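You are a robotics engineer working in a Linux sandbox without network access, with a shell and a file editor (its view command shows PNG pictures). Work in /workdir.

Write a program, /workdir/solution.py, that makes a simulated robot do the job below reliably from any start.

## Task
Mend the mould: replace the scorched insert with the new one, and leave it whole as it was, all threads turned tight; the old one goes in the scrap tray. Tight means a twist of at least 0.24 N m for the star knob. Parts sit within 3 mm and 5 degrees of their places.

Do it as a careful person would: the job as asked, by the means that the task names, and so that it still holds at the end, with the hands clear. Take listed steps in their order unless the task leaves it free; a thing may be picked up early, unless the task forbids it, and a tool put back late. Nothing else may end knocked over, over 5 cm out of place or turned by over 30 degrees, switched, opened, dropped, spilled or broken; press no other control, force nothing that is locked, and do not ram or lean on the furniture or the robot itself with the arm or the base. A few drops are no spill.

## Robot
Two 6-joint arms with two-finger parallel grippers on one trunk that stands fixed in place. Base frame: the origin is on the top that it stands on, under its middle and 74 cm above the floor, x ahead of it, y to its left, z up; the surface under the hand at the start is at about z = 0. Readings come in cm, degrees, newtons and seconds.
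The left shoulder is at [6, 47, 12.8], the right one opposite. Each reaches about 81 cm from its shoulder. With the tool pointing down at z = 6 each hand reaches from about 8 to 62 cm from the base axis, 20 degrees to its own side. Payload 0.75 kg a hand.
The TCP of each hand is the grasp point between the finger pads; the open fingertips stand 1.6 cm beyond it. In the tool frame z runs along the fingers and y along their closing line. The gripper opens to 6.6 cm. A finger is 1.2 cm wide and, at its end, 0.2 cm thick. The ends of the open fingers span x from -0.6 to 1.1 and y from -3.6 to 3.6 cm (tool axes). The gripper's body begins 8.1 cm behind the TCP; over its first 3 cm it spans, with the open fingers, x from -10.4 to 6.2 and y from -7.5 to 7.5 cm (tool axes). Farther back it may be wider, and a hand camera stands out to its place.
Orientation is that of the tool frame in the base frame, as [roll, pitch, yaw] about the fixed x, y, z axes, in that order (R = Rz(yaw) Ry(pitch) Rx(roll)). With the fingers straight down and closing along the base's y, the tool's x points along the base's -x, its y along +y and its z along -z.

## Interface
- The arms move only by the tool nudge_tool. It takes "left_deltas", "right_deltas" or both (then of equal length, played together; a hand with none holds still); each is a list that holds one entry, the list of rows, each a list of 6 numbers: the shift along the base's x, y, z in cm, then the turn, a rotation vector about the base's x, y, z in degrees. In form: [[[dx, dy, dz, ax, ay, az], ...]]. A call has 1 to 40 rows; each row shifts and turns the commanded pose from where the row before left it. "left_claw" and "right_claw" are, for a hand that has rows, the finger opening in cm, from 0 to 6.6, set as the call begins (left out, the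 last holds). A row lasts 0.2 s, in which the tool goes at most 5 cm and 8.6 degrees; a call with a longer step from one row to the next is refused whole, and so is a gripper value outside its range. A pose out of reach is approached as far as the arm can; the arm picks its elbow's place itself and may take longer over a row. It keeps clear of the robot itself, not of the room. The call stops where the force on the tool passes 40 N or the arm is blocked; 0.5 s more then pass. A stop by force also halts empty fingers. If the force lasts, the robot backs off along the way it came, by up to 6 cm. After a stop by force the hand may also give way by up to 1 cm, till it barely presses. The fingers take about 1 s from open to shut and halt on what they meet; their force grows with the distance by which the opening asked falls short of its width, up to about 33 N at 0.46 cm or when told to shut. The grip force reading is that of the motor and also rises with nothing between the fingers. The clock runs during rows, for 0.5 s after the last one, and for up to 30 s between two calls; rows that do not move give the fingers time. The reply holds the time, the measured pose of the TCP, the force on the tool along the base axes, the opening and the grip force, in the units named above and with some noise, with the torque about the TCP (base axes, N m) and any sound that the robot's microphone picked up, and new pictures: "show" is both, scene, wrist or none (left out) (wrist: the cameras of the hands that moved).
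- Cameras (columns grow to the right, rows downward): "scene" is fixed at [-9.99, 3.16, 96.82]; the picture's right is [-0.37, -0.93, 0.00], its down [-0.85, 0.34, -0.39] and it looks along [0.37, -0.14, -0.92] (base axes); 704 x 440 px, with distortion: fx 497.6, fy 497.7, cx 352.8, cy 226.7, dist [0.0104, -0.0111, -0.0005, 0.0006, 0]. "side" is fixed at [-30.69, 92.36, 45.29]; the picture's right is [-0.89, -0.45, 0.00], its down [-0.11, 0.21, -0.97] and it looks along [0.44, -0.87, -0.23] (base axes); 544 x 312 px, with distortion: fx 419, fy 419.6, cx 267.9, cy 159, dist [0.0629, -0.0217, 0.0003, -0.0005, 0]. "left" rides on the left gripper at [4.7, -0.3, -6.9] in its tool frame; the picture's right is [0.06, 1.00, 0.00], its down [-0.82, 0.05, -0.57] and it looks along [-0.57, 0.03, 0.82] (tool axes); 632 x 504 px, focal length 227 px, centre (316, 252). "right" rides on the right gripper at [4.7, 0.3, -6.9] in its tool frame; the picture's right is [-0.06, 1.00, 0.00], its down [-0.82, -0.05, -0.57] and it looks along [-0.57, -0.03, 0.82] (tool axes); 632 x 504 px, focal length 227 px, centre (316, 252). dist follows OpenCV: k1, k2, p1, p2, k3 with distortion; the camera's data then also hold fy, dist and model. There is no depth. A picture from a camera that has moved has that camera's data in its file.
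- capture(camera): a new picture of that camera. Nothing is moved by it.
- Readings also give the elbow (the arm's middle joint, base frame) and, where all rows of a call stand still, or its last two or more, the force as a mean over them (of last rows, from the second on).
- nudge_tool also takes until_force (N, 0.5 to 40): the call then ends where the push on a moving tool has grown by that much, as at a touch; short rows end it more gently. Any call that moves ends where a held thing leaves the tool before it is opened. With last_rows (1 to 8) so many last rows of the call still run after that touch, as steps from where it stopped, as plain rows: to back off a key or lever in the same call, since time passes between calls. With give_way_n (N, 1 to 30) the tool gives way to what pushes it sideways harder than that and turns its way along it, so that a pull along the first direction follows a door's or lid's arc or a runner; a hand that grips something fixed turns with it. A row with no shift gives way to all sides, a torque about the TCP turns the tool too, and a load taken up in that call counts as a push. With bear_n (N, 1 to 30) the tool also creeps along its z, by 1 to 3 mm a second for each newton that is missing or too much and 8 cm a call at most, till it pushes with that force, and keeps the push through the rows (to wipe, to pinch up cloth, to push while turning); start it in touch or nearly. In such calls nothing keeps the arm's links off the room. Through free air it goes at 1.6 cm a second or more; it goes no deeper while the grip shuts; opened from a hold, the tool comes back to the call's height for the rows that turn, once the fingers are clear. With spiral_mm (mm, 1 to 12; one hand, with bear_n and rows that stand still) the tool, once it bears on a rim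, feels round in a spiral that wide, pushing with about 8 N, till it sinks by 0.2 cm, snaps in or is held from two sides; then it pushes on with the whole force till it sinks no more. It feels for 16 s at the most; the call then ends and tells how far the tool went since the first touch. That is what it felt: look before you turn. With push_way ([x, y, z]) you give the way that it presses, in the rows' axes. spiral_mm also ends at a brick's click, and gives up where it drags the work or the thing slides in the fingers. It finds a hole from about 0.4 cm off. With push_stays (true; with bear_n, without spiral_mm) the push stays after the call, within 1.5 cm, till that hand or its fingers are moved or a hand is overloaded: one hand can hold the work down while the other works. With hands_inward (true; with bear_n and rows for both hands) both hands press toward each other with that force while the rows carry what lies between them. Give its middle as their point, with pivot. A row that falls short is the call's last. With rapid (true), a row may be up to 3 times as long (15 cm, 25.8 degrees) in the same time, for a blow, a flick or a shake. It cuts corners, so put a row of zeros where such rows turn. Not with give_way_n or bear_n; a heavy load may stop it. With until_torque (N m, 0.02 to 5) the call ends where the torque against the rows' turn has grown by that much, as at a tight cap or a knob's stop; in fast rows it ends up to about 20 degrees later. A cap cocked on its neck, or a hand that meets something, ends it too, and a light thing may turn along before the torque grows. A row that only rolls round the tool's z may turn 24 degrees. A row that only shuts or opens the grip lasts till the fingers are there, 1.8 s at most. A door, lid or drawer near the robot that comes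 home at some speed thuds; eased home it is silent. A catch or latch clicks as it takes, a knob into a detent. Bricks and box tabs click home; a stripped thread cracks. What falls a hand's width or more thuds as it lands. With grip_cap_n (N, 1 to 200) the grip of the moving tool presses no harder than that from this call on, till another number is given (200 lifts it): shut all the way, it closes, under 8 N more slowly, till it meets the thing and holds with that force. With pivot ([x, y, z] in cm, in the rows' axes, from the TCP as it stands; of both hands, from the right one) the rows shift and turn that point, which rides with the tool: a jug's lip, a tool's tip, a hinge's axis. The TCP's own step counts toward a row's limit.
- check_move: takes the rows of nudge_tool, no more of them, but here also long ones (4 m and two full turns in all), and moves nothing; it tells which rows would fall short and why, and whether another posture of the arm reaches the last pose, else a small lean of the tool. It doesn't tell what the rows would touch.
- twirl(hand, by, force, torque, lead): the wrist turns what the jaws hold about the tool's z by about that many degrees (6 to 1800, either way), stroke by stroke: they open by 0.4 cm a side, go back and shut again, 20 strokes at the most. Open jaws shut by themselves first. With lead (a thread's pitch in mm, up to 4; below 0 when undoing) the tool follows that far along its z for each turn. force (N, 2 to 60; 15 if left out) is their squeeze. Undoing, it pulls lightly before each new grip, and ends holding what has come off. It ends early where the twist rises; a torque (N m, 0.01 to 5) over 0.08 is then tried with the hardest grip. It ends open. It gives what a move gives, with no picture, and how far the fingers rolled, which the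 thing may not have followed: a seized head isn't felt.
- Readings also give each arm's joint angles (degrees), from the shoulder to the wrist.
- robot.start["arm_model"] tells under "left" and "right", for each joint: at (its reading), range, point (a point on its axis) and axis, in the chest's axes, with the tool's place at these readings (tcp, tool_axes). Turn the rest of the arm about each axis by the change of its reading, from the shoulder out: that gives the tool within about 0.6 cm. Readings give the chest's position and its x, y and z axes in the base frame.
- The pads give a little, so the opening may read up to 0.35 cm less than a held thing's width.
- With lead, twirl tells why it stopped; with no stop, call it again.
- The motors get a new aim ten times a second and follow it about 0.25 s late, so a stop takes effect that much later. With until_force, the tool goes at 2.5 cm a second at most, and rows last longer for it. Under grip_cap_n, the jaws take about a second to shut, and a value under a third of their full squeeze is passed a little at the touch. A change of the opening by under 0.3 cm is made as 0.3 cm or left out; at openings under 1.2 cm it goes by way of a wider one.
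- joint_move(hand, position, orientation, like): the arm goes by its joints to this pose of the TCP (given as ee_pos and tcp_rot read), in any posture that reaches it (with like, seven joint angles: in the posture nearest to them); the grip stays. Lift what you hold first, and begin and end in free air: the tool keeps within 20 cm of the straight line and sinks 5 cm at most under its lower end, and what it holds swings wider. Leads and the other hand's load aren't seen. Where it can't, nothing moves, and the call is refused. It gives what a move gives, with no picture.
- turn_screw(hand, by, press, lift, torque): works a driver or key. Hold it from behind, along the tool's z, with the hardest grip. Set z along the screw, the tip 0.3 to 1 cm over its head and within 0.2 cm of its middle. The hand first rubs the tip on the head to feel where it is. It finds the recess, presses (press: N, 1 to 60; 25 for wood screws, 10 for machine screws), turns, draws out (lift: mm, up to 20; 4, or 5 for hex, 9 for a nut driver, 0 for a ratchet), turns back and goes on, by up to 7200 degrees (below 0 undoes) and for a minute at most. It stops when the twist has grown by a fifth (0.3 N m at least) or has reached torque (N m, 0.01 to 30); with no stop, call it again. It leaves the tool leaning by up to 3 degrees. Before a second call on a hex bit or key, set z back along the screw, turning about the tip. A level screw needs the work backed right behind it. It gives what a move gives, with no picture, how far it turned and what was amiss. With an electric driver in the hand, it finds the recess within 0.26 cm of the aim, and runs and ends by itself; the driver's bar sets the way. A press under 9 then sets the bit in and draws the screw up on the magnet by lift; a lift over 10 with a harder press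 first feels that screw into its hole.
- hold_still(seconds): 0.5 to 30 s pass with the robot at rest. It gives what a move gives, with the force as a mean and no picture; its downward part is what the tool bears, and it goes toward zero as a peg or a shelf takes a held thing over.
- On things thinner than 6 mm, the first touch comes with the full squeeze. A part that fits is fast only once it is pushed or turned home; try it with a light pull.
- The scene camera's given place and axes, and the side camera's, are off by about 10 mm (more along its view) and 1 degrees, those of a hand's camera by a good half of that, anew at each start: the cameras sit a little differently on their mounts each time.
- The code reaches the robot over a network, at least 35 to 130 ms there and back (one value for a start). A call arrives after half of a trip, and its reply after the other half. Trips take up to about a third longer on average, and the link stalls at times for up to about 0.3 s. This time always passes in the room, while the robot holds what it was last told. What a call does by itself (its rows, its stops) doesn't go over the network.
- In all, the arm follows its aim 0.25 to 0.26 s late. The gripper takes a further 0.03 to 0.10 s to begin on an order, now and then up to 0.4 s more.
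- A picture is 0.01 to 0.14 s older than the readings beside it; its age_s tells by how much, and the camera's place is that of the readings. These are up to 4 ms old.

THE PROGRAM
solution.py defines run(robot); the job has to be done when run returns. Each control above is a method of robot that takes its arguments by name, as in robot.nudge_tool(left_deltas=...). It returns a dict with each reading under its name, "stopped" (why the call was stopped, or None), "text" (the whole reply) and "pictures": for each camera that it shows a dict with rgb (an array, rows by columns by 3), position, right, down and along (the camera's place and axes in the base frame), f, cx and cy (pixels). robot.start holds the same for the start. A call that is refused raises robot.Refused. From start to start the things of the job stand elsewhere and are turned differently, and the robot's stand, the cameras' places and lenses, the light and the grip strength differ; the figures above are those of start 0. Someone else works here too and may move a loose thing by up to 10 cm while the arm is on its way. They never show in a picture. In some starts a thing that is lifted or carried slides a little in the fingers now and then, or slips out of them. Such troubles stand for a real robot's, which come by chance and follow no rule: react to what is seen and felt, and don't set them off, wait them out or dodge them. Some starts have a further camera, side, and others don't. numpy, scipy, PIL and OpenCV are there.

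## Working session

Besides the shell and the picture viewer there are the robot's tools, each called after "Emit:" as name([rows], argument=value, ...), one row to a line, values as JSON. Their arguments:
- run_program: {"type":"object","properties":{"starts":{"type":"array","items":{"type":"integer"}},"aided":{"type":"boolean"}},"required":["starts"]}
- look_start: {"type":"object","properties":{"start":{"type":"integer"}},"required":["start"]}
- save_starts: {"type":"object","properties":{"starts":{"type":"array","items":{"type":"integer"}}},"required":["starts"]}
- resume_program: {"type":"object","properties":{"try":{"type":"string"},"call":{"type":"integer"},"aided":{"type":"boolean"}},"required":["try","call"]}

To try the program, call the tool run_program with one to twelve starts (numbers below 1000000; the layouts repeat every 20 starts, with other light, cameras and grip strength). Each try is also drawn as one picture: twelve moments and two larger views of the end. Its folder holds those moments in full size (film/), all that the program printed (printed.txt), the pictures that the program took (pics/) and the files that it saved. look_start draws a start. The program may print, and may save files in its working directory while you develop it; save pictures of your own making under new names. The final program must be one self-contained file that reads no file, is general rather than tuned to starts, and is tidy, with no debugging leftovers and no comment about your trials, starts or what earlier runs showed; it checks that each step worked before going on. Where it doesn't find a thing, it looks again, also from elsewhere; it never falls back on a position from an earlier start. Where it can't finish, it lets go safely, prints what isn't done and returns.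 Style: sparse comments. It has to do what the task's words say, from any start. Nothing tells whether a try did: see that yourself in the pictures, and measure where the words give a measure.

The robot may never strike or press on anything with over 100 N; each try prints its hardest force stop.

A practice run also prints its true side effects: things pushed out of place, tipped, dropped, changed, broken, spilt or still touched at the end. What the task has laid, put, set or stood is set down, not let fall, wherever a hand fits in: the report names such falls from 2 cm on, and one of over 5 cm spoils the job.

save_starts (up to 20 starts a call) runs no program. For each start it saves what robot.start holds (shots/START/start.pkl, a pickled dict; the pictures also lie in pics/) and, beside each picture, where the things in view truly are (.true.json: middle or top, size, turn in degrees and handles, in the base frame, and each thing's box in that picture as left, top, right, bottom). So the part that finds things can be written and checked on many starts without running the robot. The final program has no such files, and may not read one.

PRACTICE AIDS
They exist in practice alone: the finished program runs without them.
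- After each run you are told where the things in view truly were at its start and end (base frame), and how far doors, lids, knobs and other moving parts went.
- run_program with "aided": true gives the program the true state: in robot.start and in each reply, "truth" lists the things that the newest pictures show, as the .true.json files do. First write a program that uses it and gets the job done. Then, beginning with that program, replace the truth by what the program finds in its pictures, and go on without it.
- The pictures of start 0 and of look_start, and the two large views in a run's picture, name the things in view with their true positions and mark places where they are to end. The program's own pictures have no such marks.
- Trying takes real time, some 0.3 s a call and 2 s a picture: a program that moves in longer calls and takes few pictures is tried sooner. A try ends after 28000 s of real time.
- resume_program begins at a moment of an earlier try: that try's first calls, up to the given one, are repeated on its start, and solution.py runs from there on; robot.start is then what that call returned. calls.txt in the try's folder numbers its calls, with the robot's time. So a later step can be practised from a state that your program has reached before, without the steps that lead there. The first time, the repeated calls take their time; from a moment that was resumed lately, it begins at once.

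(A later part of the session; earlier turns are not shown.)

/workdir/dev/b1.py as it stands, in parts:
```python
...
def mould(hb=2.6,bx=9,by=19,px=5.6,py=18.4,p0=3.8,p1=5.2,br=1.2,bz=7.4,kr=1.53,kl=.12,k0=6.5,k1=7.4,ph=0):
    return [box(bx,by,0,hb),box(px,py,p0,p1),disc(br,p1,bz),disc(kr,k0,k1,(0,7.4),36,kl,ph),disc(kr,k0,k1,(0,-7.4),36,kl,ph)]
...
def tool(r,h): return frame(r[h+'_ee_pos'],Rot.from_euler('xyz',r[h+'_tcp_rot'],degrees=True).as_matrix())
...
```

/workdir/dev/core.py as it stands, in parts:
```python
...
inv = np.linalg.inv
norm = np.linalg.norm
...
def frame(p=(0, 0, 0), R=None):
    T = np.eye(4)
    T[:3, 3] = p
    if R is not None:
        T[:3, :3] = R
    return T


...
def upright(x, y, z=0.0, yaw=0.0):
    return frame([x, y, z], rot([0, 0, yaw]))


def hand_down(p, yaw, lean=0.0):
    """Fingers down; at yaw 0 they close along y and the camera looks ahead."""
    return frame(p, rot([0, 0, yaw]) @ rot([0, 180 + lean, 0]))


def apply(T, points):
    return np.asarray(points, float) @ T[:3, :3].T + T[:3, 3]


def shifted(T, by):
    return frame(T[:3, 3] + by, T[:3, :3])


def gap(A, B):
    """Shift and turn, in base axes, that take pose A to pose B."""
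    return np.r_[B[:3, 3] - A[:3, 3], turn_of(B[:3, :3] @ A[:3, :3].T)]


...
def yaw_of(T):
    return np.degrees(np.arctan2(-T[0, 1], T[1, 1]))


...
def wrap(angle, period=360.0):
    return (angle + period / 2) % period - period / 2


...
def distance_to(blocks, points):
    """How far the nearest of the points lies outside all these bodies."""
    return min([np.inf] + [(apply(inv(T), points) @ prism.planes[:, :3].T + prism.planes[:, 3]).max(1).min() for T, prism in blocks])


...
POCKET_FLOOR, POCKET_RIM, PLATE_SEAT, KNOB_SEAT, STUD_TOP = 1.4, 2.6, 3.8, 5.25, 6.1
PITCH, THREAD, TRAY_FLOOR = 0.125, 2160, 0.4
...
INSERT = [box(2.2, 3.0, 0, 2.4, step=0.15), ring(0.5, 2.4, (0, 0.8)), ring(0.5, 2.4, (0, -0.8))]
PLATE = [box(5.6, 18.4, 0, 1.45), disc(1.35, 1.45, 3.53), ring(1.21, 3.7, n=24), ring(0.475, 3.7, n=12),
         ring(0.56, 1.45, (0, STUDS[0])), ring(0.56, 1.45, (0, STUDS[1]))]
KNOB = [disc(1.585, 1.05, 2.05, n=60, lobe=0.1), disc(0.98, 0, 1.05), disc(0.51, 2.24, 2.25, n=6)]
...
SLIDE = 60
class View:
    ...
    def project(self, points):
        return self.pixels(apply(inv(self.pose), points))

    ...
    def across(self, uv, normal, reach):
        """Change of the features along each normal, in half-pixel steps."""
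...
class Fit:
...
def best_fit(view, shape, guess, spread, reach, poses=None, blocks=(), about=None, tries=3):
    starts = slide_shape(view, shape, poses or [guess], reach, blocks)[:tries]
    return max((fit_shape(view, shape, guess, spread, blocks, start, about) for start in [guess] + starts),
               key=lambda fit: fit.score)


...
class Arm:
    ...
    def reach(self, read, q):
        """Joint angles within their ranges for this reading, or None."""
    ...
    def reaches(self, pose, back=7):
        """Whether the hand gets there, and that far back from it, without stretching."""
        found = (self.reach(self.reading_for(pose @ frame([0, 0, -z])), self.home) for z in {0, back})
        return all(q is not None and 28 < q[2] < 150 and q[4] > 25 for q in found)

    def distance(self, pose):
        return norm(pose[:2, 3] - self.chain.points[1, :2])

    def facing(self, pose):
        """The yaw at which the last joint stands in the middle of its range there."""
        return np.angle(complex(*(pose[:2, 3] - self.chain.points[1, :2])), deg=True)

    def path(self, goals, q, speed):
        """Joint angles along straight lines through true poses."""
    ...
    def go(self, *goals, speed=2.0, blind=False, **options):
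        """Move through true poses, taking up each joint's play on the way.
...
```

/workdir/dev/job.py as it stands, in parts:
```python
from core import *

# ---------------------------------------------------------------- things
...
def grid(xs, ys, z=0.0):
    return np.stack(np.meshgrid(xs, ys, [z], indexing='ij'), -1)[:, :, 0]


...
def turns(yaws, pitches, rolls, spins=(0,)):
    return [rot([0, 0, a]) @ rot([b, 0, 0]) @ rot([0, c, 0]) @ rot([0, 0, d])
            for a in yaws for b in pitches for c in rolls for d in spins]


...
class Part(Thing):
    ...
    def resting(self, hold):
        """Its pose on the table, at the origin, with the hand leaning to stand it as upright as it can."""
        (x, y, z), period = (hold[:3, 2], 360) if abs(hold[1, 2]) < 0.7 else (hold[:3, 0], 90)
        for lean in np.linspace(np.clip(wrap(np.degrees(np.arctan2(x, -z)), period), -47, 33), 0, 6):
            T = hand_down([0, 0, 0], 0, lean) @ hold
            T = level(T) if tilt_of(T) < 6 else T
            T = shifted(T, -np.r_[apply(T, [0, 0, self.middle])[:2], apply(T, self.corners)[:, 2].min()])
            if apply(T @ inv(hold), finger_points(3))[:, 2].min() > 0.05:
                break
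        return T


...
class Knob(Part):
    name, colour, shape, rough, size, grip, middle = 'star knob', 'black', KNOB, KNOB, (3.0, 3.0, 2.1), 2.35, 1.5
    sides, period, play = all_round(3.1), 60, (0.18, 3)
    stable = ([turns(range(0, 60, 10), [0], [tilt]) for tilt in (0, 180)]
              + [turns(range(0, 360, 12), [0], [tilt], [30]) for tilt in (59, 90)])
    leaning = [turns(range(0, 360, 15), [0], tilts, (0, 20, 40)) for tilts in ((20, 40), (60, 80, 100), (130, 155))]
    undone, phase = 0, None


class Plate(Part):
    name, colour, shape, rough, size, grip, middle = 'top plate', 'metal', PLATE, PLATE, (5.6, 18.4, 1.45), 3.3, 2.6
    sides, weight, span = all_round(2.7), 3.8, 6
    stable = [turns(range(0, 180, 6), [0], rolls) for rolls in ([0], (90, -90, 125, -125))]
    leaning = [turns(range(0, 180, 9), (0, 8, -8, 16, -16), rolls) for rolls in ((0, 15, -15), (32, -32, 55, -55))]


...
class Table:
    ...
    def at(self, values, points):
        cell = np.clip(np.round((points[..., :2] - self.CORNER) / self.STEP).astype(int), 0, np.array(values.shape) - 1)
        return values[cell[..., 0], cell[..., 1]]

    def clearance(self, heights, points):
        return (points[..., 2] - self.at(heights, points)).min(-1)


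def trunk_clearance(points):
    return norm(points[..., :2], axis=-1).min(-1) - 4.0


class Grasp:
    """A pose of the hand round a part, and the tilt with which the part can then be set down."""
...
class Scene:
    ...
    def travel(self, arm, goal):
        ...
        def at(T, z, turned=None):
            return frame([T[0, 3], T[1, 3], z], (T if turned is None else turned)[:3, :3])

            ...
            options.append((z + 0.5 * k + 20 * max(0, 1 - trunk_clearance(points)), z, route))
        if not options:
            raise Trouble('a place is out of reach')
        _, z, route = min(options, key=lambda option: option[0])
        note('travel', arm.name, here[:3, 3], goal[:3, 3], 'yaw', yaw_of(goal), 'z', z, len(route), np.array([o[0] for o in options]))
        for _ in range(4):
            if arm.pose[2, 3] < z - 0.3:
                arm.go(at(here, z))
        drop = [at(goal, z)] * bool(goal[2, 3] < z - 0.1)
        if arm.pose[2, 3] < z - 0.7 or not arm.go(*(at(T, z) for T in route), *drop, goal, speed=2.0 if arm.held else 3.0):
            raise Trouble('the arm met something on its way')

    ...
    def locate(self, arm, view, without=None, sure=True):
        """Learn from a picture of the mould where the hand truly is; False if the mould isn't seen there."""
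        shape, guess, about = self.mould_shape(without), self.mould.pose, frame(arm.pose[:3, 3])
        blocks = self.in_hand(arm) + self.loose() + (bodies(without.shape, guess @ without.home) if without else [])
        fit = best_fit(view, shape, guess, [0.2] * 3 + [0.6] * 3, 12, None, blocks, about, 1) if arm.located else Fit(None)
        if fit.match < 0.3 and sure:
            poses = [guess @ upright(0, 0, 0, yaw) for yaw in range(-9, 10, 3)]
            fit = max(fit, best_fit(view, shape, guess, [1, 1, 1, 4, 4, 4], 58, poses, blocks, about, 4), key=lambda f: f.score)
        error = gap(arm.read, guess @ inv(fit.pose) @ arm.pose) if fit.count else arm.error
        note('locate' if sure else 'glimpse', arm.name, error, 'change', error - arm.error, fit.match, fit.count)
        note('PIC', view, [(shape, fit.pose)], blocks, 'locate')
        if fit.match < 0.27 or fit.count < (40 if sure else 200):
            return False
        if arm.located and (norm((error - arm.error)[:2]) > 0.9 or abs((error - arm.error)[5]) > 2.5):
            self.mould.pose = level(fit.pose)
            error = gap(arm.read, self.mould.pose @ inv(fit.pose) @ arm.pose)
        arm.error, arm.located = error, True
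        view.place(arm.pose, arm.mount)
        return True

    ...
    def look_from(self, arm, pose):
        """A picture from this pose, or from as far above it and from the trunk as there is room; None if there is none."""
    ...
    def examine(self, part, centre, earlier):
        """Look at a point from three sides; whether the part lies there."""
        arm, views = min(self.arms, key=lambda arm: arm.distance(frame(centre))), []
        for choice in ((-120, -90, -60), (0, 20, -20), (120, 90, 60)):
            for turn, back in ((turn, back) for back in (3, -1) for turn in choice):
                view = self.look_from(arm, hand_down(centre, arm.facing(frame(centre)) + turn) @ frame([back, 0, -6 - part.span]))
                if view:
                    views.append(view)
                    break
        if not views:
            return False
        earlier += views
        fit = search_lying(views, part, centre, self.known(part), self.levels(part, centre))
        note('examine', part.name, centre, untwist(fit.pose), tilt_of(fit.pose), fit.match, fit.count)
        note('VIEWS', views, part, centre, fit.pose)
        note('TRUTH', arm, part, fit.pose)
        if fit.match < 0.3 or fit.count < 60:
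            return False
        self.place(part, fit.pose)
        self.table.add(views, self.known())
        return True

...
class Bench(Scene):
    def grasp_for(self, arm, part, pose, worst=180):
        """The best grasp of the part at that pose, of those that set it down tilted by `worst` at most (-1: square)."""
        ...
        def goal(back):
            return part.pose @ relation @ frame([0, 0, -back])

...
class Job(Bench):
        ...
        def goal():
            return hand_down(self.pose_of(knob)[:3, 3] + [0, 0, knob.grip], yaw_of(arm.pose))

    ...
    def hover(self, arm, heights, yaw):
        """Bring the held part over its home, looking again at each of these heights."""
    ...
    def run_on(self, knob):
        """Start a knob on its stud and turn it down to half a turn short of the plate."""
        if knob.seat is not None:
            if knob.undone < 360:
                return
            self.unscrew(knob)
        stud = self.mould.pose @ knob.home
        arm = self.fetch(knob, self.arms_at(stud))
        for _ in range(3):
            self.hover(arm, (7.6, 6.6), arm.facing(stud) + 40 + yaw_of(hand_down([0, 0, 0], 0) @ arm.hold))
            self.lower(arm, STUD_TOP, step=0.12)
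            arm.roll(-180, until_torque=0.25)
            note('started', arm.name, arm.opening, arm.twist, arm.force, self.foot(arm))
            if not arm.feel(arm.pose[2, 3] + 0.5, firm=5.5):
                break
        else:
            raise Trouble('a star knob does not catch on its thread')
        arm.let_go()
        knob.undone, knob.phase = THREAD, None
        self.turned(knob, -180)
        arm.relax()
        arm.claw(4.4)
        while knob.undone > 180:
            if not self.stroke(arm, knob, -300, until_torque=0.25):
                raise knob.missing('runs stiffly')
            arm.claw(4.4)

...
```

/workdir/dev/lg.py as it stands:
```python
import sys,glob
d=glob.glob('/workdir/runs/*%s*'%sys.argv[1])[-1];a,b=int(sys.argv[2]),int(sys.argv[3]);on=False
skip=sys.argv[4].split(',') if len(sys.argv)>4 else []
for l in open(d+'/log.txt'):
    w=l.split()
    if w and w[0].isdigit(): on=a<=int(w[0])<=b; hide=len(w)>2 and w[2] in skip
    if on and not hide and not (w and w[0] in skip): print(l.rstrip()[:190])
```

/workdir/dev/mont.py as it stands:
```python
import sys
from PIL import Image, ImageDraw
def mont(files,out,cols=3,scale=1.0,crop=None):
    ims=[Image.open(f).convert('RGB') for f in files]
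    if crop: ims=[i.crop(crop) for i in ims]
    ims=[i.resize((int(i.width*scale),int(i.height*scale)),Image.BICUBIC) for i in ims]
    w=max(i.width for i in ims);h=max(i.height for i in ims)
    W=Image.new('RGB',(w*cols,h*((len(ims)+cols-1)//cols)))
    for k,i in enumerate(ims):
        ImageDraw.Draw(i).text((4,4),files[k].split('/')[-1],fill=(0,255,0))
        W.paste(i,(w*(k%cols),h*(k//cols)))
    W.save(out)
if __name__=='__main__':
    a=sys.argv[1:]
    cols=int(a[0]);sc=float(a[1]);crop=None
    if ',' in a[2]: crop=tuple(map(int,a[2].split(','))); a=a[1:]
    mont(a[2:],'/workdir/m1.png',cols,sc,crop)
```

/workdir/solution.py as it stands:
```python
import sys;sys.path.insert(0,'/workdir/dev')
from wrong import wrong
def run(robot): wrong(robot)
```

```bash
cd /workdir; python3 dev/mont.py 3 0.5 runs/029_start109/v/0288_locate.jpg runs/029_start109/v/0291_locate.jpg runs/029_start105/v/0312_locate.jpg runs/029_start111/v/0330_locate.jpg runs/030_start122/v/0409_locate.jpg runs/030_start127/v/0391_locate.jpg; for r in runs/029* runs/030*; do python3 dev/lg.py $(basename $r) 0 2000 | grep -A1 -E "inspect (left|right) (top plate|star knob|new insert)|=====" | grep -E "true-fit|=====" | awk '/=====/{s=$4;next} s>=6 && s<=9 {last[s]=$0} END{for(k=6;k<=9;k++) {match(last[k],/\[[^]]*\]/); printf "%d %s ",k,substr(last[k],RSTART,RLENGTH)}; print ""}'; done
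```

```text
6 [0.   0.09 0.1 ] 7 [-0.04  0.05  0.02] 8 [-0.06  0.07 -0.05] 9 [ 0.01  0.06 -0.2 ] 
6 [ 0.06  0.1  -0.02] 7 [ 0.03 -0.04 -0.01] 8 [-0.03  0.01 -0.09] 9 [-0.02 -0.05 -0.1 ] 
6 [0.01 0.01 0.  ] 7 [-0.01  0.05  0.01] 8 [-0.03  0.08 -0.05] 9 [-0.02  0.13 -0.13] 
6 [ 0.01 -0.01 -0.05] 7 [-0.02  0.04  0.06] 8 [0.12 0.04 0.11] 9 [ 0.06  0.01 -0.22] 
6 [-0.    0.03  0.04] 7 [0.04 0.11 0.05] 8 [ 0.02 -0.03 -0.18] 9 [-0.05  0.02  0.02] 
6 [ 0.    0.05 -0.03] 7 [ 0.04  0.04 -0.  ] 8 [ 0.06  0.   -0.07] 9 [ 0.01  0.03 -0.07] 
6 [ 0.06 -0.14  0.01] 7 [ 0.09 -0.05 -0.02] 8 [ 0.23 -0.12 -0.01] 9 [ 0.09  0.03 -0.11] 
6 [-0.   -0.08  0.04] 7 [-0.01 -0.06 -0.06] 8 [ 0.02 -0.18 -0.12] 9 [ 0.09 -0.04 -0.15] 
6 [-0.    0.09 -0.08] 7 [-0.    0.03  0.03] 8 [-0.   -0.04  0.11] 9 [-0.02 -0.05 -0.19] 
6 [0.03 0.01 0.03] 7 [-0.05 -0.03 -0.  ] 8 [-0.03 -0.07 -0.07] 9 [ 0.01 -0.01  0.12] 
6 [-0.   -0.   -0.07] 7 [ 0.04  0.01 -0.03] 8 [-0.2   0.08 -0.01] 9 [-0.08  0.04 -0.06] 
6 [-0.    0.08 -0.1 ] 7 [-0.06  0.09 -0.08] 8 [-0.03  0.06 -0.  ] 9 [ 0.09  0.05 -0.01] 
6 [-0.02  0.05  0.  ] 7 [-0.07 -0.01 -0.02] 8 [ 0.06 -0.01  0.02] 9 [-0.02  0.02 -0.1 ] 
6 [ 0.05 -0.01  0.03] 7 [0.01 0.06 0.  ] 8 [-0.04  0.03 -0.01] 9 [ 0.02  0.06 -0.16] 
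6 [0.03 0.1  0.05] 7 [-0.01 -0.06  0.04] 8 [ 0.05 -0.13 -0.  ] 9 [ 0.09  0.01 -0.15] 
6 [-0.02  0.07  0.09] 7 [-0.02 -0.09  0.02] 8 [-0.04  0.03  0.06] 9 [-0.02  0.1  -0.2 ] 
6 [-0.07 -0.03  0.06] 7 [-0.16  0.01  0.03] 8 [-0.08  0.08 -0.02] 9 [ 0.04  0.11 -0.17] 
6 [ 0.06 -0.07  0.03] 7 [-0.04 -0.03  0.04] 8 [ 0.16 -0.04 -0.07] 9 [ 0.07 -0.07 -0.06] 
6 [0.07 0.13 0.12] 7 [-0.07 -0.01  0.03] 8 [ 0.03  0.04 -0.03] 9 [ 0.16 -0.02  0.01] 
6 [-0.01 -0.02 -0.11] 7 [-0.04 -0.01 -0.06] 8 [ 0.02 -0.01 -0.17] 9 [-0.05  0.11 -0.11] 
6 [-0.02 -0.02  0.04] 7 [-0.12  0.07  0.05] 8 [-0.05  0.09 -0.08] 9 [-0.07 -0.01 -0.05] 
6 [-0.04 -0.02 -0.01] 7 [-0.05  0.04 -0.04] 8 [-0.05 -0.04  0.08] 9 [ 0.   -0.04 -0.18] 
6 [ 0.01  0.01 -0.04] 7 [-0.05 -0.03  0.02] 8 [-0.02 -0.03 -0.05] 9 [-0.02  0.07 -0.18] 
6 [0.05 0.07 0.09] 7 [-0.01 -0.01  0.  ] 8  9  
```

View /workdir/m1.png

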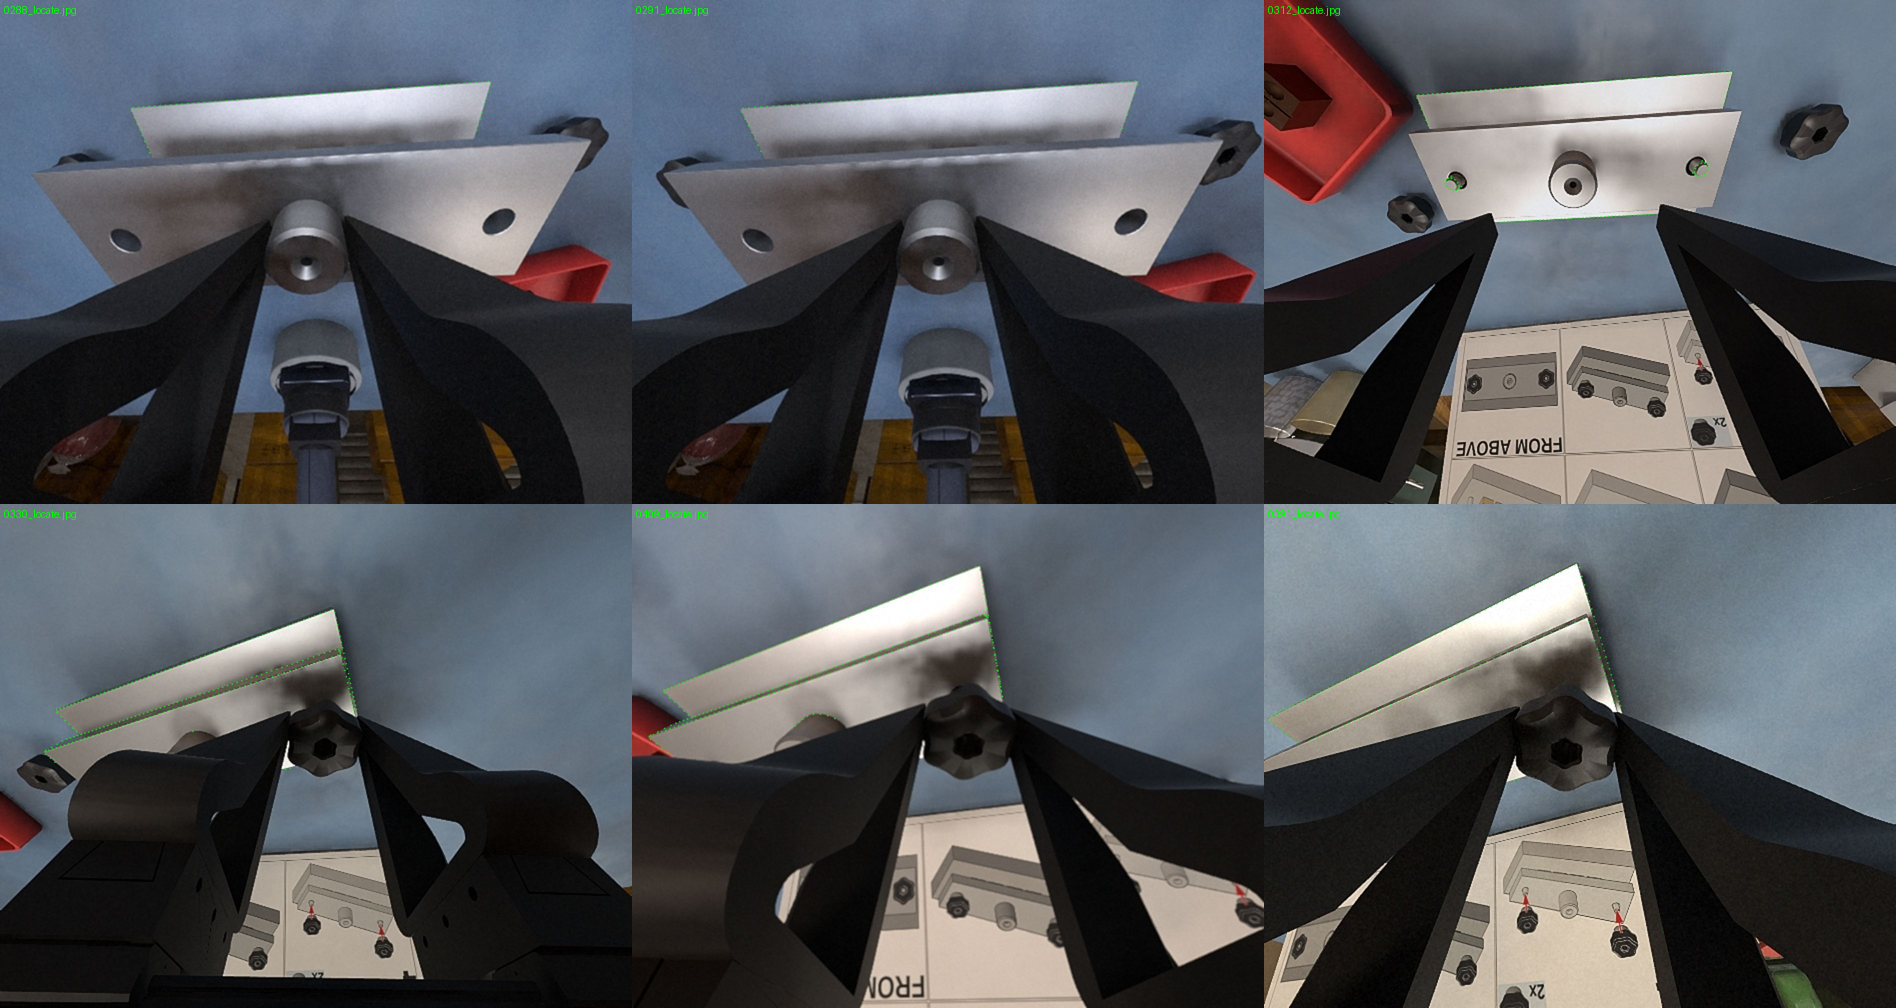

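```bash
cd /workdir; python3 - <<'E'
p='dev/job.py';s=open(p).read()
old='''        fit = best_fit(view, shape, guess, [0.2] * 3 + [0.6] * 3, 12, None, blocks, about, 1) if arm.located else Fit(None)
'''
new='''        poses = [shifted(guess, way) for way in 0.5 * np.mgrid[-1:2, -1:2, -1:2].reshape(3, -1).T]
        fit = best_fit(view, shape, guess, [0.2] * 3 + [0.6] * 3, 12, poses, blocks, about) if arm.located else Fit(None)
'''
assert old in s;s=s.replace(old,new)
old='''        for _ in range(3):
            self.hover(arm, (7.6, 6.6), arm.facing(stud) + 40 + yaw_of(hand_down([0, 0, 0], 0) @ arm.hold))
'''
new='''        for turn in (40, 90, 140):
            yaw = arm.facing(stud) + turn - yaw_of(stud) + yaw_of(hand_down([0, 0, 0], 0) @ arm.hold)
            self.hover(arm, (7.6, 6.6), yaw)
'''
assert old in s;s=s.replace(old,new)
open(p,'w').write(s)
E
cat > dev/build.py <<'E'
import ast,re,sys
core=open('/workdir/dev/core.py').read();job=open('/workdir/dev/job.py').read()
s=core.rstrip()+'\n\n\n'+job.replace('from core import *\n','').lstrip()
tree=ast.parse(s);drop=set()
for n in ast.walk(tree):
    if isinstance(n,ast.Expr) and isinstance(n.value,ast.Call) and getattr(n.value.func,'id','')=='note' \
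       or isinstance(n,ast.FunctionDef) and n.name=='note' or isinstance(n,ast.Assign) and getattr(n.targets[0],'id','')=='HOOK':
        drop|=set(range(n.lineno,n.end_lineno+1))
s='\n'.join(l for k,l in enumerate(s.split('\n'),1) if k not in drop)
s=re.sub(r'\n{4,}','\n\n\n',s)
tree=ast.parse(s)
names=[n.id for n in ast.walk(tree) if isinstance(n,ast.Name) and isinstance(n.ctx,ast.Load)]
attrs=[n.attr for n in ast.walk(tree) if isinstance(n,ast.Attribute) and isinstance(n.ctx,ast.Load)]
for n in ast.walk(tree):
    if isinstance(n,(ast.FunctionDef,ast.ClassDef)) and n.name not in names+attrs and not n.name.startswith('__'): print('unused def',n.name)
    if isinstance(n,ast.Attribute) and isinstance(n.ctx,ast.Store) and n.attr not in attrs: print('unused attr',n.attr)
    if isinstance(n,ast.FunctionDef):
        loads={m.id for m in ast.walk(n) if isinstance(m,ast.Name) and isinstance(m.ctx,ast.Load)}
        for m in ast.walk(n):
            v=m.id if isinstance(m,ast.Name) and isinstance(m.ctx,ast.Store) else m.arg if isinstance(m,ast.arg) else None
            if v and v not in loads and v not in('_','self'): print('unused',v,'in',n.name)
for n in tree.body:
    if isinstance(n,ast.Assign):
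        for m in ast.walk(n.targets[0]):
            if isinstance(m,ast.Name) and m.id not in names: print('unused global',m.id)
open(sys.argv[1] if len(sys.argv)>1 else '/workdir/dev/final.py','w').write(s)
L=s.split('\n');print(len(L),'lines; longer than 120:',sum(len(l)>120 for l in L),'max',max(map(len,L)))
E
python3 dev/build.py
```

```text
unused def run
unused y in resting
unused earlier in examine
unused earlier in examine
1829 lines; longer than 120: 31 max 138
```

```bash
cd /workdir; awk 'length>120 {print FILENAME":"FNR": "$0}' dev/core.py dev/job.py | grep -v "note("
```

```text
dev/core.py:149:     return min([np.inf] + [(apply(inv(T), points) @ prism.planes[:, :3].T + prism.planes[:, 3]).max(1).min() for T, prism in blocks])
dev/core.py:181: HAND_BODY = np.array([[x, y, z] for z in (-8.1, -11) for x in np.linspace(-10.4, 6.2, 7) for y in np.linspace(-7.5, 7.5, 5)]
dev/core.py:387:             found.append((scores.max() / count, shifted(T, view.pose[:3, :2] @ [u - reach, v - reach] * depth / view.f)))
dev/core.py:393:     shifts = [np.round(view.project(centre + offsets) - view.project(centre)).astype(int).clip(-SLIDE, SLIDE) for view in views]
dev/core.py:653:         way = np.where((abs(travel).max() > 6) & (abs(last) > 0.15), np.sign(last), np.sign(travel) * (abs(travel) > 0.2))
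dev/core.py:680:         self.aimed, self.meant = self.q - np.clip(self.q - self.aimed, 0.8 * low + 0.2 * high, 0.2 * low + 0.8 * high), self.q
dev/job.py:43:         self.footprint = grid(*(np.linspace(-side / 2, side / 2, int(side / 1.4) + 2) for side in self.size[:2])).reshape(-1, 3)
dev/job.py:86:     name, colour, shape, rough, size, grip, middle = 'new insert', 'brass', INSERT, INSERT[:1], (2.2, 3.0, 2.4), 2.95, 1.2
dev/job.py:89:     leaning = [turns(range(0, 180, 12), pitches, (0, 22, 45, 68)) for pitches in ((0, 22, -22), (45, -45), (68, -68, 90))]
dev/job.py:132:     kept = best_fit(view, part.shape, tool @ hold, spread, 12, [tool @ hold @ upright(0, 0, 0, a) for a in spins], about=tool)
dev/job.py:158:             offsets = np.vstack([grid(*[np.linspace(-reach, reach, 31)] * 2, dz).reshape(-1, 3) for dz in (-0.8, -0.4, 0, 0.4)])
dev/job.py:231:                     yield Grasp(hand, width, tilt, max(tilt - 10, 0) / 25 + abs(lean) / 60 + depth / 2 + 2 * abs(across[2]))
dev/job.py:308:         if arm.pose[2, 3] < z - 0.7 or not arm.go(*(at(T, z) for T in route), *drop, goal, speed=2.0 if arm.held else 3.0):
dev/job.py:323:         fit = best_fit(view, shape, guess, [0.2] * 3 + [0.6] * 3, 12, poses, blocks, about) if arm.located else Fit(None)
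dev/job.py:326:             fit = max(fit, best_fit(view, shape, guess, [1, 1, 1, 4, 4, 4], 58, poses, blocks, about, 4), key=lambda f: f.score)
dev/job.py:379:             thing.pose = upright(*fit.pose[:2, 3], 0, yaw_of(before) + wrap(yaw_of(fit.pose) - yaw_of(before), thing.period))
dev/job.py:388:         """A picture from this pose, or from as far above it and from the trunk as there is room; None if there is none."""
dev/job.py:415:         votes = ndimage.gaussian_filter(votes.reshape(distance.shape) * (self.table.ground < 1.5), 1.0) / len(views) ** 0.5
dev/job.py:433:                 view = self.look_from(arm, hand_down(centre, arm.facing(frame(centre)) + turn) @ frame([back, 0, -6 - part.span]))
dev/job.py:453:         pose = max((pose @ upright(0, 0, 0, turn) for turn in range(0, 360, thing.period)), key=lambda T: T[:3, 1] @ last[:3, 1])
dev/job.py:461:                     thing.undone, thing.seat = THREAD, shifted(thing.home, [0, 0, np.clip(miss[2], 0, STUD_TOP - KNOB_SEAT)])
dev/job.py:525:             return min(distance_to(known, points), self.table.clearance(self.table.ground, points), trunk_clearance(points))
dev/job.py:531:                 grasp.cost += 15 * max(0.15 - free, 0) - min(free, 0.5) + abs(wrap(yaw_of(grasp.pose) + 20 * arm.side)) / 400
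dev/job.py:532:                 grasp.cost += sum(4 for T in self.blocked if norm(T[:3, 3] - pose[:3, 3]) < 4 and abs(T[:3, 1] @ grasp.pose[:3, 1]) > 0.9)
dev/job.py:551:             cost = norm(places[:, :2] - here[:2, 3], axis=1) - 2.5 * np.minimum(least, wanted) + 8 * np.maximum(2.2 - least, 0)
dev/job.py:555:             if arm.reaches(spot @ inv(hold)) and (not takers or any(self.grasp_for(taker, part, after, worst) for taker in takers)):
dev/job.py:628:                 options = [(arm, self.grasp_for(arm, part, part.pose)) for arm in self.arms if arm.distance(part.pose) < 70]
dev/job.py:632:                 arm, grasp = min(options, key=lambda o: o[1].cost + 2 * (o[0] not in takers) + o[0].distance(part.pose) / 30)
dev/job.py:820:             fit = best_fit(view, self.mould.shape, self.mould.pose, [0.3] * 3 + [1.2] * 3, 15, about=frame(view.tool[:3, 3]))
dev/job.py:842:         arm, spot = min(options, key=lambda o: norm(gap(self.mould.pose, o[1])[:2]) + o[0].distance(self.mould.pose) / 2)
dev/job.py:939:             return abs(wrap(yaw_of(goal(0, turn)) - yaw_of(arm.pose))) / 400 - room + 99 * (not arm.reaches(goal(0, turn)))
```

```bash
cd /workdir; cat > dev/sub.py <<'E'
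def sub(path,pairs):
    s=open(path).read()
    for a,b in pairs:
        assert s.count(a)==1,(s.count(a),a)
        s=s.replace(a,b)
    open(path,'w').write(s)
E
python3 - <<'E'
import sys;sys.path.insert(0,'dev')
from sub import sub
sub('dev/core.py',[
("""    return min([np.inf] + [(apply(inv(T), points) @ prism.planes[:, :3].T + prism.planes[:, 3]).max(1).min() for T, prism in blocks])
""","""    heights = (apply(inv(T), points) @ prism.planes[:, :3].T + prism.planes[:, 3] for T, prism in blocks)
    return min((height.max(1).min() for height in heights), default=np.inf)
"""),
("""HAND_BODY = np.array([[x, y, z] for z in (-8.1, -11) for x in np.linspace(-10.4, 6.2, 7) for y in np.linspace(-7.5, 7.5, 5)]
""","""HAND_BODY = np.array([[x, y, z] for z in (-8.1, -11) for x in np.linspace(-10.4, 6.2, 7)
                      for y in np.linspace(-7.5, 7.5, 5)]
"""),
("""            found.append((scores.max() / count, shifted(T, view.pose[:3, :2] @ [u - reach, v - reach] * depth / view.f)))
""","""            way = view.pose[:3, :2] @ [u - reach, v - reach] * depth / view.f
            found.append((scores.max() / count, shifted(T, way)))
"""),
("""    shifts = [np.round(view.project(centre + offsets) - view.project(centre)).astype(int).clip(-SLIDE, SLIDE) for view in views]
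""","""    shifts = [np.round(view.project(centre + offsets) - view.project(centre)).astype(int).clip(-SLIDE, SLIDE)
              for view in views]
"""),
("""        way = np.where((abs(travel).max() > 6) & (abs(last) > 0.15), np.sign(last), np.sign(travel) * (abs(travel) > 0.2))
""","""        way = np.sign(np.where((abs(travel).max() > 6) & (abs(last) > 0.15), last, travel * (abs(travel) > 0.2)))
"""),
("""        self.aimed, self.meant = self.q - np.clip(self.q - self.aimed, 0.8 * low + 0.2 * high, 0.2 * low + 0.8 * high), self.q
""","""        lag = np.clip(self.q - self.aimed, 0.8 * low + 0.2 * high, 0.2 * low + 0.8 * high)
        self.aimed, self.meant = self.q - lag, self.q
"""),
])
sub('dev/job.py',[
("""        self.footprint = grid(*(np.linspace(-side / 2, side / 2, int(side / 1.4) + 2) for side in self.size[:2])).reshape(-1, 3)
""","""        xs, ys = (np.linspace(-side / 2, side / 2, int(side / 1.4) + 2) for side in self.size[:2])
        self.footprint = grid(xs, ys).reshape(-1, 3)
"""),
("""    name, colour, shape, rough, size, grip, middle = 'new insert', 'brass', INSERT, INSERT[:1], (2.2, 3.0, 2.4), 2.95, 1.2
""","""    name, colour, shape, rough = 'new insert', 'brass', INSERT, INSERT[:1]
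    size, grip, middle = (2.2, 3.0, 2.4), 2.95, 1.2
"""),
("""    name, colour, shape, rough, size, grip, middle = 'star knob', 'black', KNOB, KNOB, (3.0, 3.0, 2.1), 2.35, 1.5
""","""    name, colour, shape, rough = 'star knob', 'black', KNOB, KNOB
    size, grip, middle = (3.0, 3.0, 2.1), 2.35, 1.5
"""),
("""    name, colour, shape, rough, size, grip, middle = 'top plate', 'metal', PLATE, PLATE, (5.6, 18.4, 1.45), 3.3, 2.6
""","""    name, colour, shape, rough = 'top plate', 'metal', PLATE, PLATE
    size, grip, middle = (5.6, 18.4, 1.45), 3.3, 2.6
"""),
("""    leaning = [turns(range(0, 180, 12), pitches, (0, 22, 45, 68)) for pitches in ((0, 22, -22), (45, -45), (68, -68, 90))]
""","""    leaning = [turns(range(0, 180, 12), pitches, (0, 22, 45, 68))
               for pitches in ((0, 22, -22), (45, -45), (68, -68, 90))]
"""),
("""    kept = best_fit(view, part.shape, tool @ hold, spread, 12, [tool @ hold @ upright(0, 0, 0, a) for a in spins], about=tool)
""","""    spun = [tool @ hold @ upright(0, 0, 0, a) for a in spins]
    kept = best_fit(view, part.shape, tool @ hold, spread, 12, spun, about=tool)
"""),
("""            offsets = np.vstack([grid(*[np.linspace(-reach, reach, 31)] * 2, dz).reshape(-1, 3) for dz in (-0.8, -0.4, 0, 0.4)])
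""","""            steps = np.linspace(-reach, reach, 31)
            offsets = np.vstack([grid(steps, steps, dz).reshape(-1, 3) for dz in (-0.8, -0.4, 0, 0.4)])
"""),
("""                    yield Grasp(hand, width, tilt, max(tilt - 10, 0) / 25 + abs(lean) / 60 + depth / 2 + 2 * abs(across[2]))
""","""                    cost = max(tilt - 10, 0) / 25 + abs(lean) / 60 + depth / 2 + 2 * abs(across[2])
                    yield Grasp(hand, width, tilt, cost)
"""),
("""        drop = [at(goal, z)] * bool(goal[2, 3] < z - 0.1)
        if arm.pose[2, 3] < z - 0.7 or not arm.go(*(at(T, z) for T in route), *drop, goal, speed=2.0 if arm.held else 3.0):
""","""        over = [at(T, z) for T in route + ([goal] if goal[2, 3] < z - 0.1 else [])]
        if arm.pose[2, 3] < z - 0.7 or not arm.go(*over, goal, speed=2.0 if arm.held else 3.0):
"""),
("""        poses = [shifted(guess, way) for way in 0.5 * np.mgrid[-1:2, -1:2, -1:2].reshape(3, -1).T]
        fit = best_fit(view, shape, guess, [0.2] * 3 + [0.6] * 3, 12, poses, blocks, about) if arm.located else Fit(None)
""","""        fit = Fit(None)
        if arm.located:
            poses = [shifted(guess, way) for way in 0.5 * np.mgrid[-1:2, -1:2, -1:2].reshape(3, -1).T]
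            fit = best_fit(view, shape, guess, [0.2] * 3 + [0.6] * 3, 12, poses, blocks, about)
"""),
("""            fit = max(fit, best_fit(view, shape, guess, [1, 1, 1, 4, 4, 4], 58, poses, blocks, about, 4), key=lambda f: f.score)
""","""            wide = best_fit(view, shape, guess, [1, 1, 1, 4, 4, 4], 58, poses, blocks, about, 4)
            fit = max(fit, wide, key=lambda fit: fit.score)
"""),
("""            thing.pose = upright(*fit.pose[:2, 3], 0, yaw_of(before) + wrap(yaw_of(fit.pose) - yaw_of(before), thing.period))
""","""            turn = wrap(yaw_of(fit.pose) - yaw_of(before), thing.period)
            thing.pose = upright(*fit.pose[:2, 3], 0, yaw_of(before) + turn)
"""),
('''"""A picture from this pose, or from as far above it and from the trunk as there is room; None if there is none."""''',
 '''"""A picture from as near this pose as there is room; None if it is out of reach."""'''),
("""        votes = ndimage.gaussian_filter(votes.reshape(distance.shape) * (self.table.ground < 1.5), 1.0) / len(views) ** 0.5
""","""        votes = votes.reshape(distance.shape) * (self.table.ground < 1.5) / len(views) ** 0.5
        votes = ndimage.gaussian_filter(votes, 1.0)
"""),
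("""                view = self.look_from(arm, hand_down(centre, arm.facing(frame(centre)) + turn) @ frame([back, 0, -6 - part.span]))
""","""                over = hand_down(centre, arm.facing(frame(centre)) + turn)
                view = self.look_from(arm, over @ frame([back, 0, -6 - part.span]))
"""),
("        earlier += views\n","        earlier.extend(views)\n"),
("(x, y, z), period = (hold","(x, _, z), period = (hold"),
("""        pose = max((pose @ upright(0, 0, 0, turn) for turn in range(0, 360, thing.period)), key=lambda T: T[:3, 1] @ last[:3, 1])
""","""        twins = [pose @ upright(0, 0, 0, turn) for turn in range(0, 360, thing.period)]
        pose = max(twins, key=lambda T: T[:3, 1] @ last[:3, 1])
"""),
("""                    thing.undone, thing.seat = THREAD, shifted(thing.home, [0, 0, np.clip(miss[2], 0, STUD_TOP - KNOB_SEAT)])
""","""                    thing.seat = shifted(thing.home, [0, 0, np.clip(miss[2], 0, STUD_TOP - KNOB_SEAT)])
                    thing.undone = THREAD
"""),
("""            return min(distance_to(known, points), self.table.clearance(self.table.ground, points), trunk_clearance(points))
""","""            above = self.table.clearance(self.table.ground, points)
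            return min(distance_to(known, points), above, trunk_clearance(points))
"""),
("""                grasp.cost += 15 * max(0.15 - free, 0) - min(free, 0.5) + abs(wrap(yaw_of(grasp.pose) + 20 * arm.side)) / 400
                grasp.cost += sum(4 for T in self.blocked if norm(T[:3, 3] - pose[:3, 3]) < 4 and abs(T[:3, 1] @ grasp.pose[:3, 1]) > 0.9)
""","""                failed = sum(norm(T[:3, 3] - pose[:3, 3]) < 4 and abs(T[:3, 1] @ grasp.pose[:3, 1]) > 0.9
                             for T in self.blocked)
                turn = abs(wrap(yaw_of(grasp.pose) + 20 * arm.side))
                grasp.cost += 15 * max(0.15 - free, 0) - min(free, 0.5) + turn / 400 + 4 * failed
"""),
("""            cost = norm(places[:, :2] - here[:2, 3], axis=1) - 2.5 * np.minimum(least, wanted) + 8 * np.maximum(2.2 - least, 0)
""","""            cramped = 8 * np.maximum(2.2 - least, 0) - 2.5 * np.minimum(least, wanted)
            cost = norm(places[:, :2] - here[:2, 3], axis=1) + cramped
"""),
("""            if arm.reaches(spot @ inv(hold)) and (not takers or any(self.grasp_for(taker, part, after, worst) for taker in takers)):
""","""            grasps = (self.grasp_for(taker, part, after, worst) for taker in takers)
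            if arm.reaches(spot @ inv(hold)) and (not takers or any(grasps)):
"""),
("""                options = [(arm, self.grasp_for(arm, part, part.pose)) for arm in self.arms if arm.distance(part.pose) < 70]
""","""                arms = [arm for arm in self.arms if arm.distance(part.pose) < 70]
                options = [(arm, self.grasp_for(arm, part, part.pose)) for arm in arms]
"""),
("""                arm, grasp = min(options, key=lambda o: o[1].cost + 2 * (o[0] not in takers) + o[0].distance(part.pose) / 30)
""","""                costs = [grasp.cost + 2 * (arm not in takers) + arm.distance(part.pose) / 30 for arm, grasp in options]
                arm, grasp = options[np.argmin(costs)]
"""),
("""            fit = best_fit(view, self.mould.shape, self.mould.pose, [0.3] * 3 + [1.2] * 3, 15, about=frame(view.tool[:3, 3]))
""","""            about = frame(view.tool[:3, 3])
            fit = best_fit(view, self.mould.shape, self.mould.pose, [0.3] * 3 + [1.2] * 3, 15, about=about)
"""),
("""        arm, spot = min(options, key=lambda o: norm(gap(self.mould.pose, o[1])[:2]) + o[0].distance(self.mould.pose) / 2)
""","""        costs = [norm(gap(self.mould.pose, spot)[:2]) + arm.distance(self.mould.pose) / 2 for arm, spot in options]
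        arm, spot = options[np.argmin(costs)]
"""),
("""            return abs(wrap(yaw_of(goal(0, turn)) - yaw_of(arm.pose))) / 400 - room + 99 * (not arm.reaches(goal(0, turn)))
""","""            roll = abs(wrap(yaw_of(goal(0, turn)) - yaw_of(arm.pose)))
            return roll / 400 - room + 99 * (not arm.reaches(goal(0, turn)))
"""),
])
E
python3 dev/build.py; cp dev/final.py solution.py; python3 -c "
import sys;sys.path.insert(0,'.');import solution"
```

```text
unused def run
1860 lines; longer than 120: 0 max 120
```

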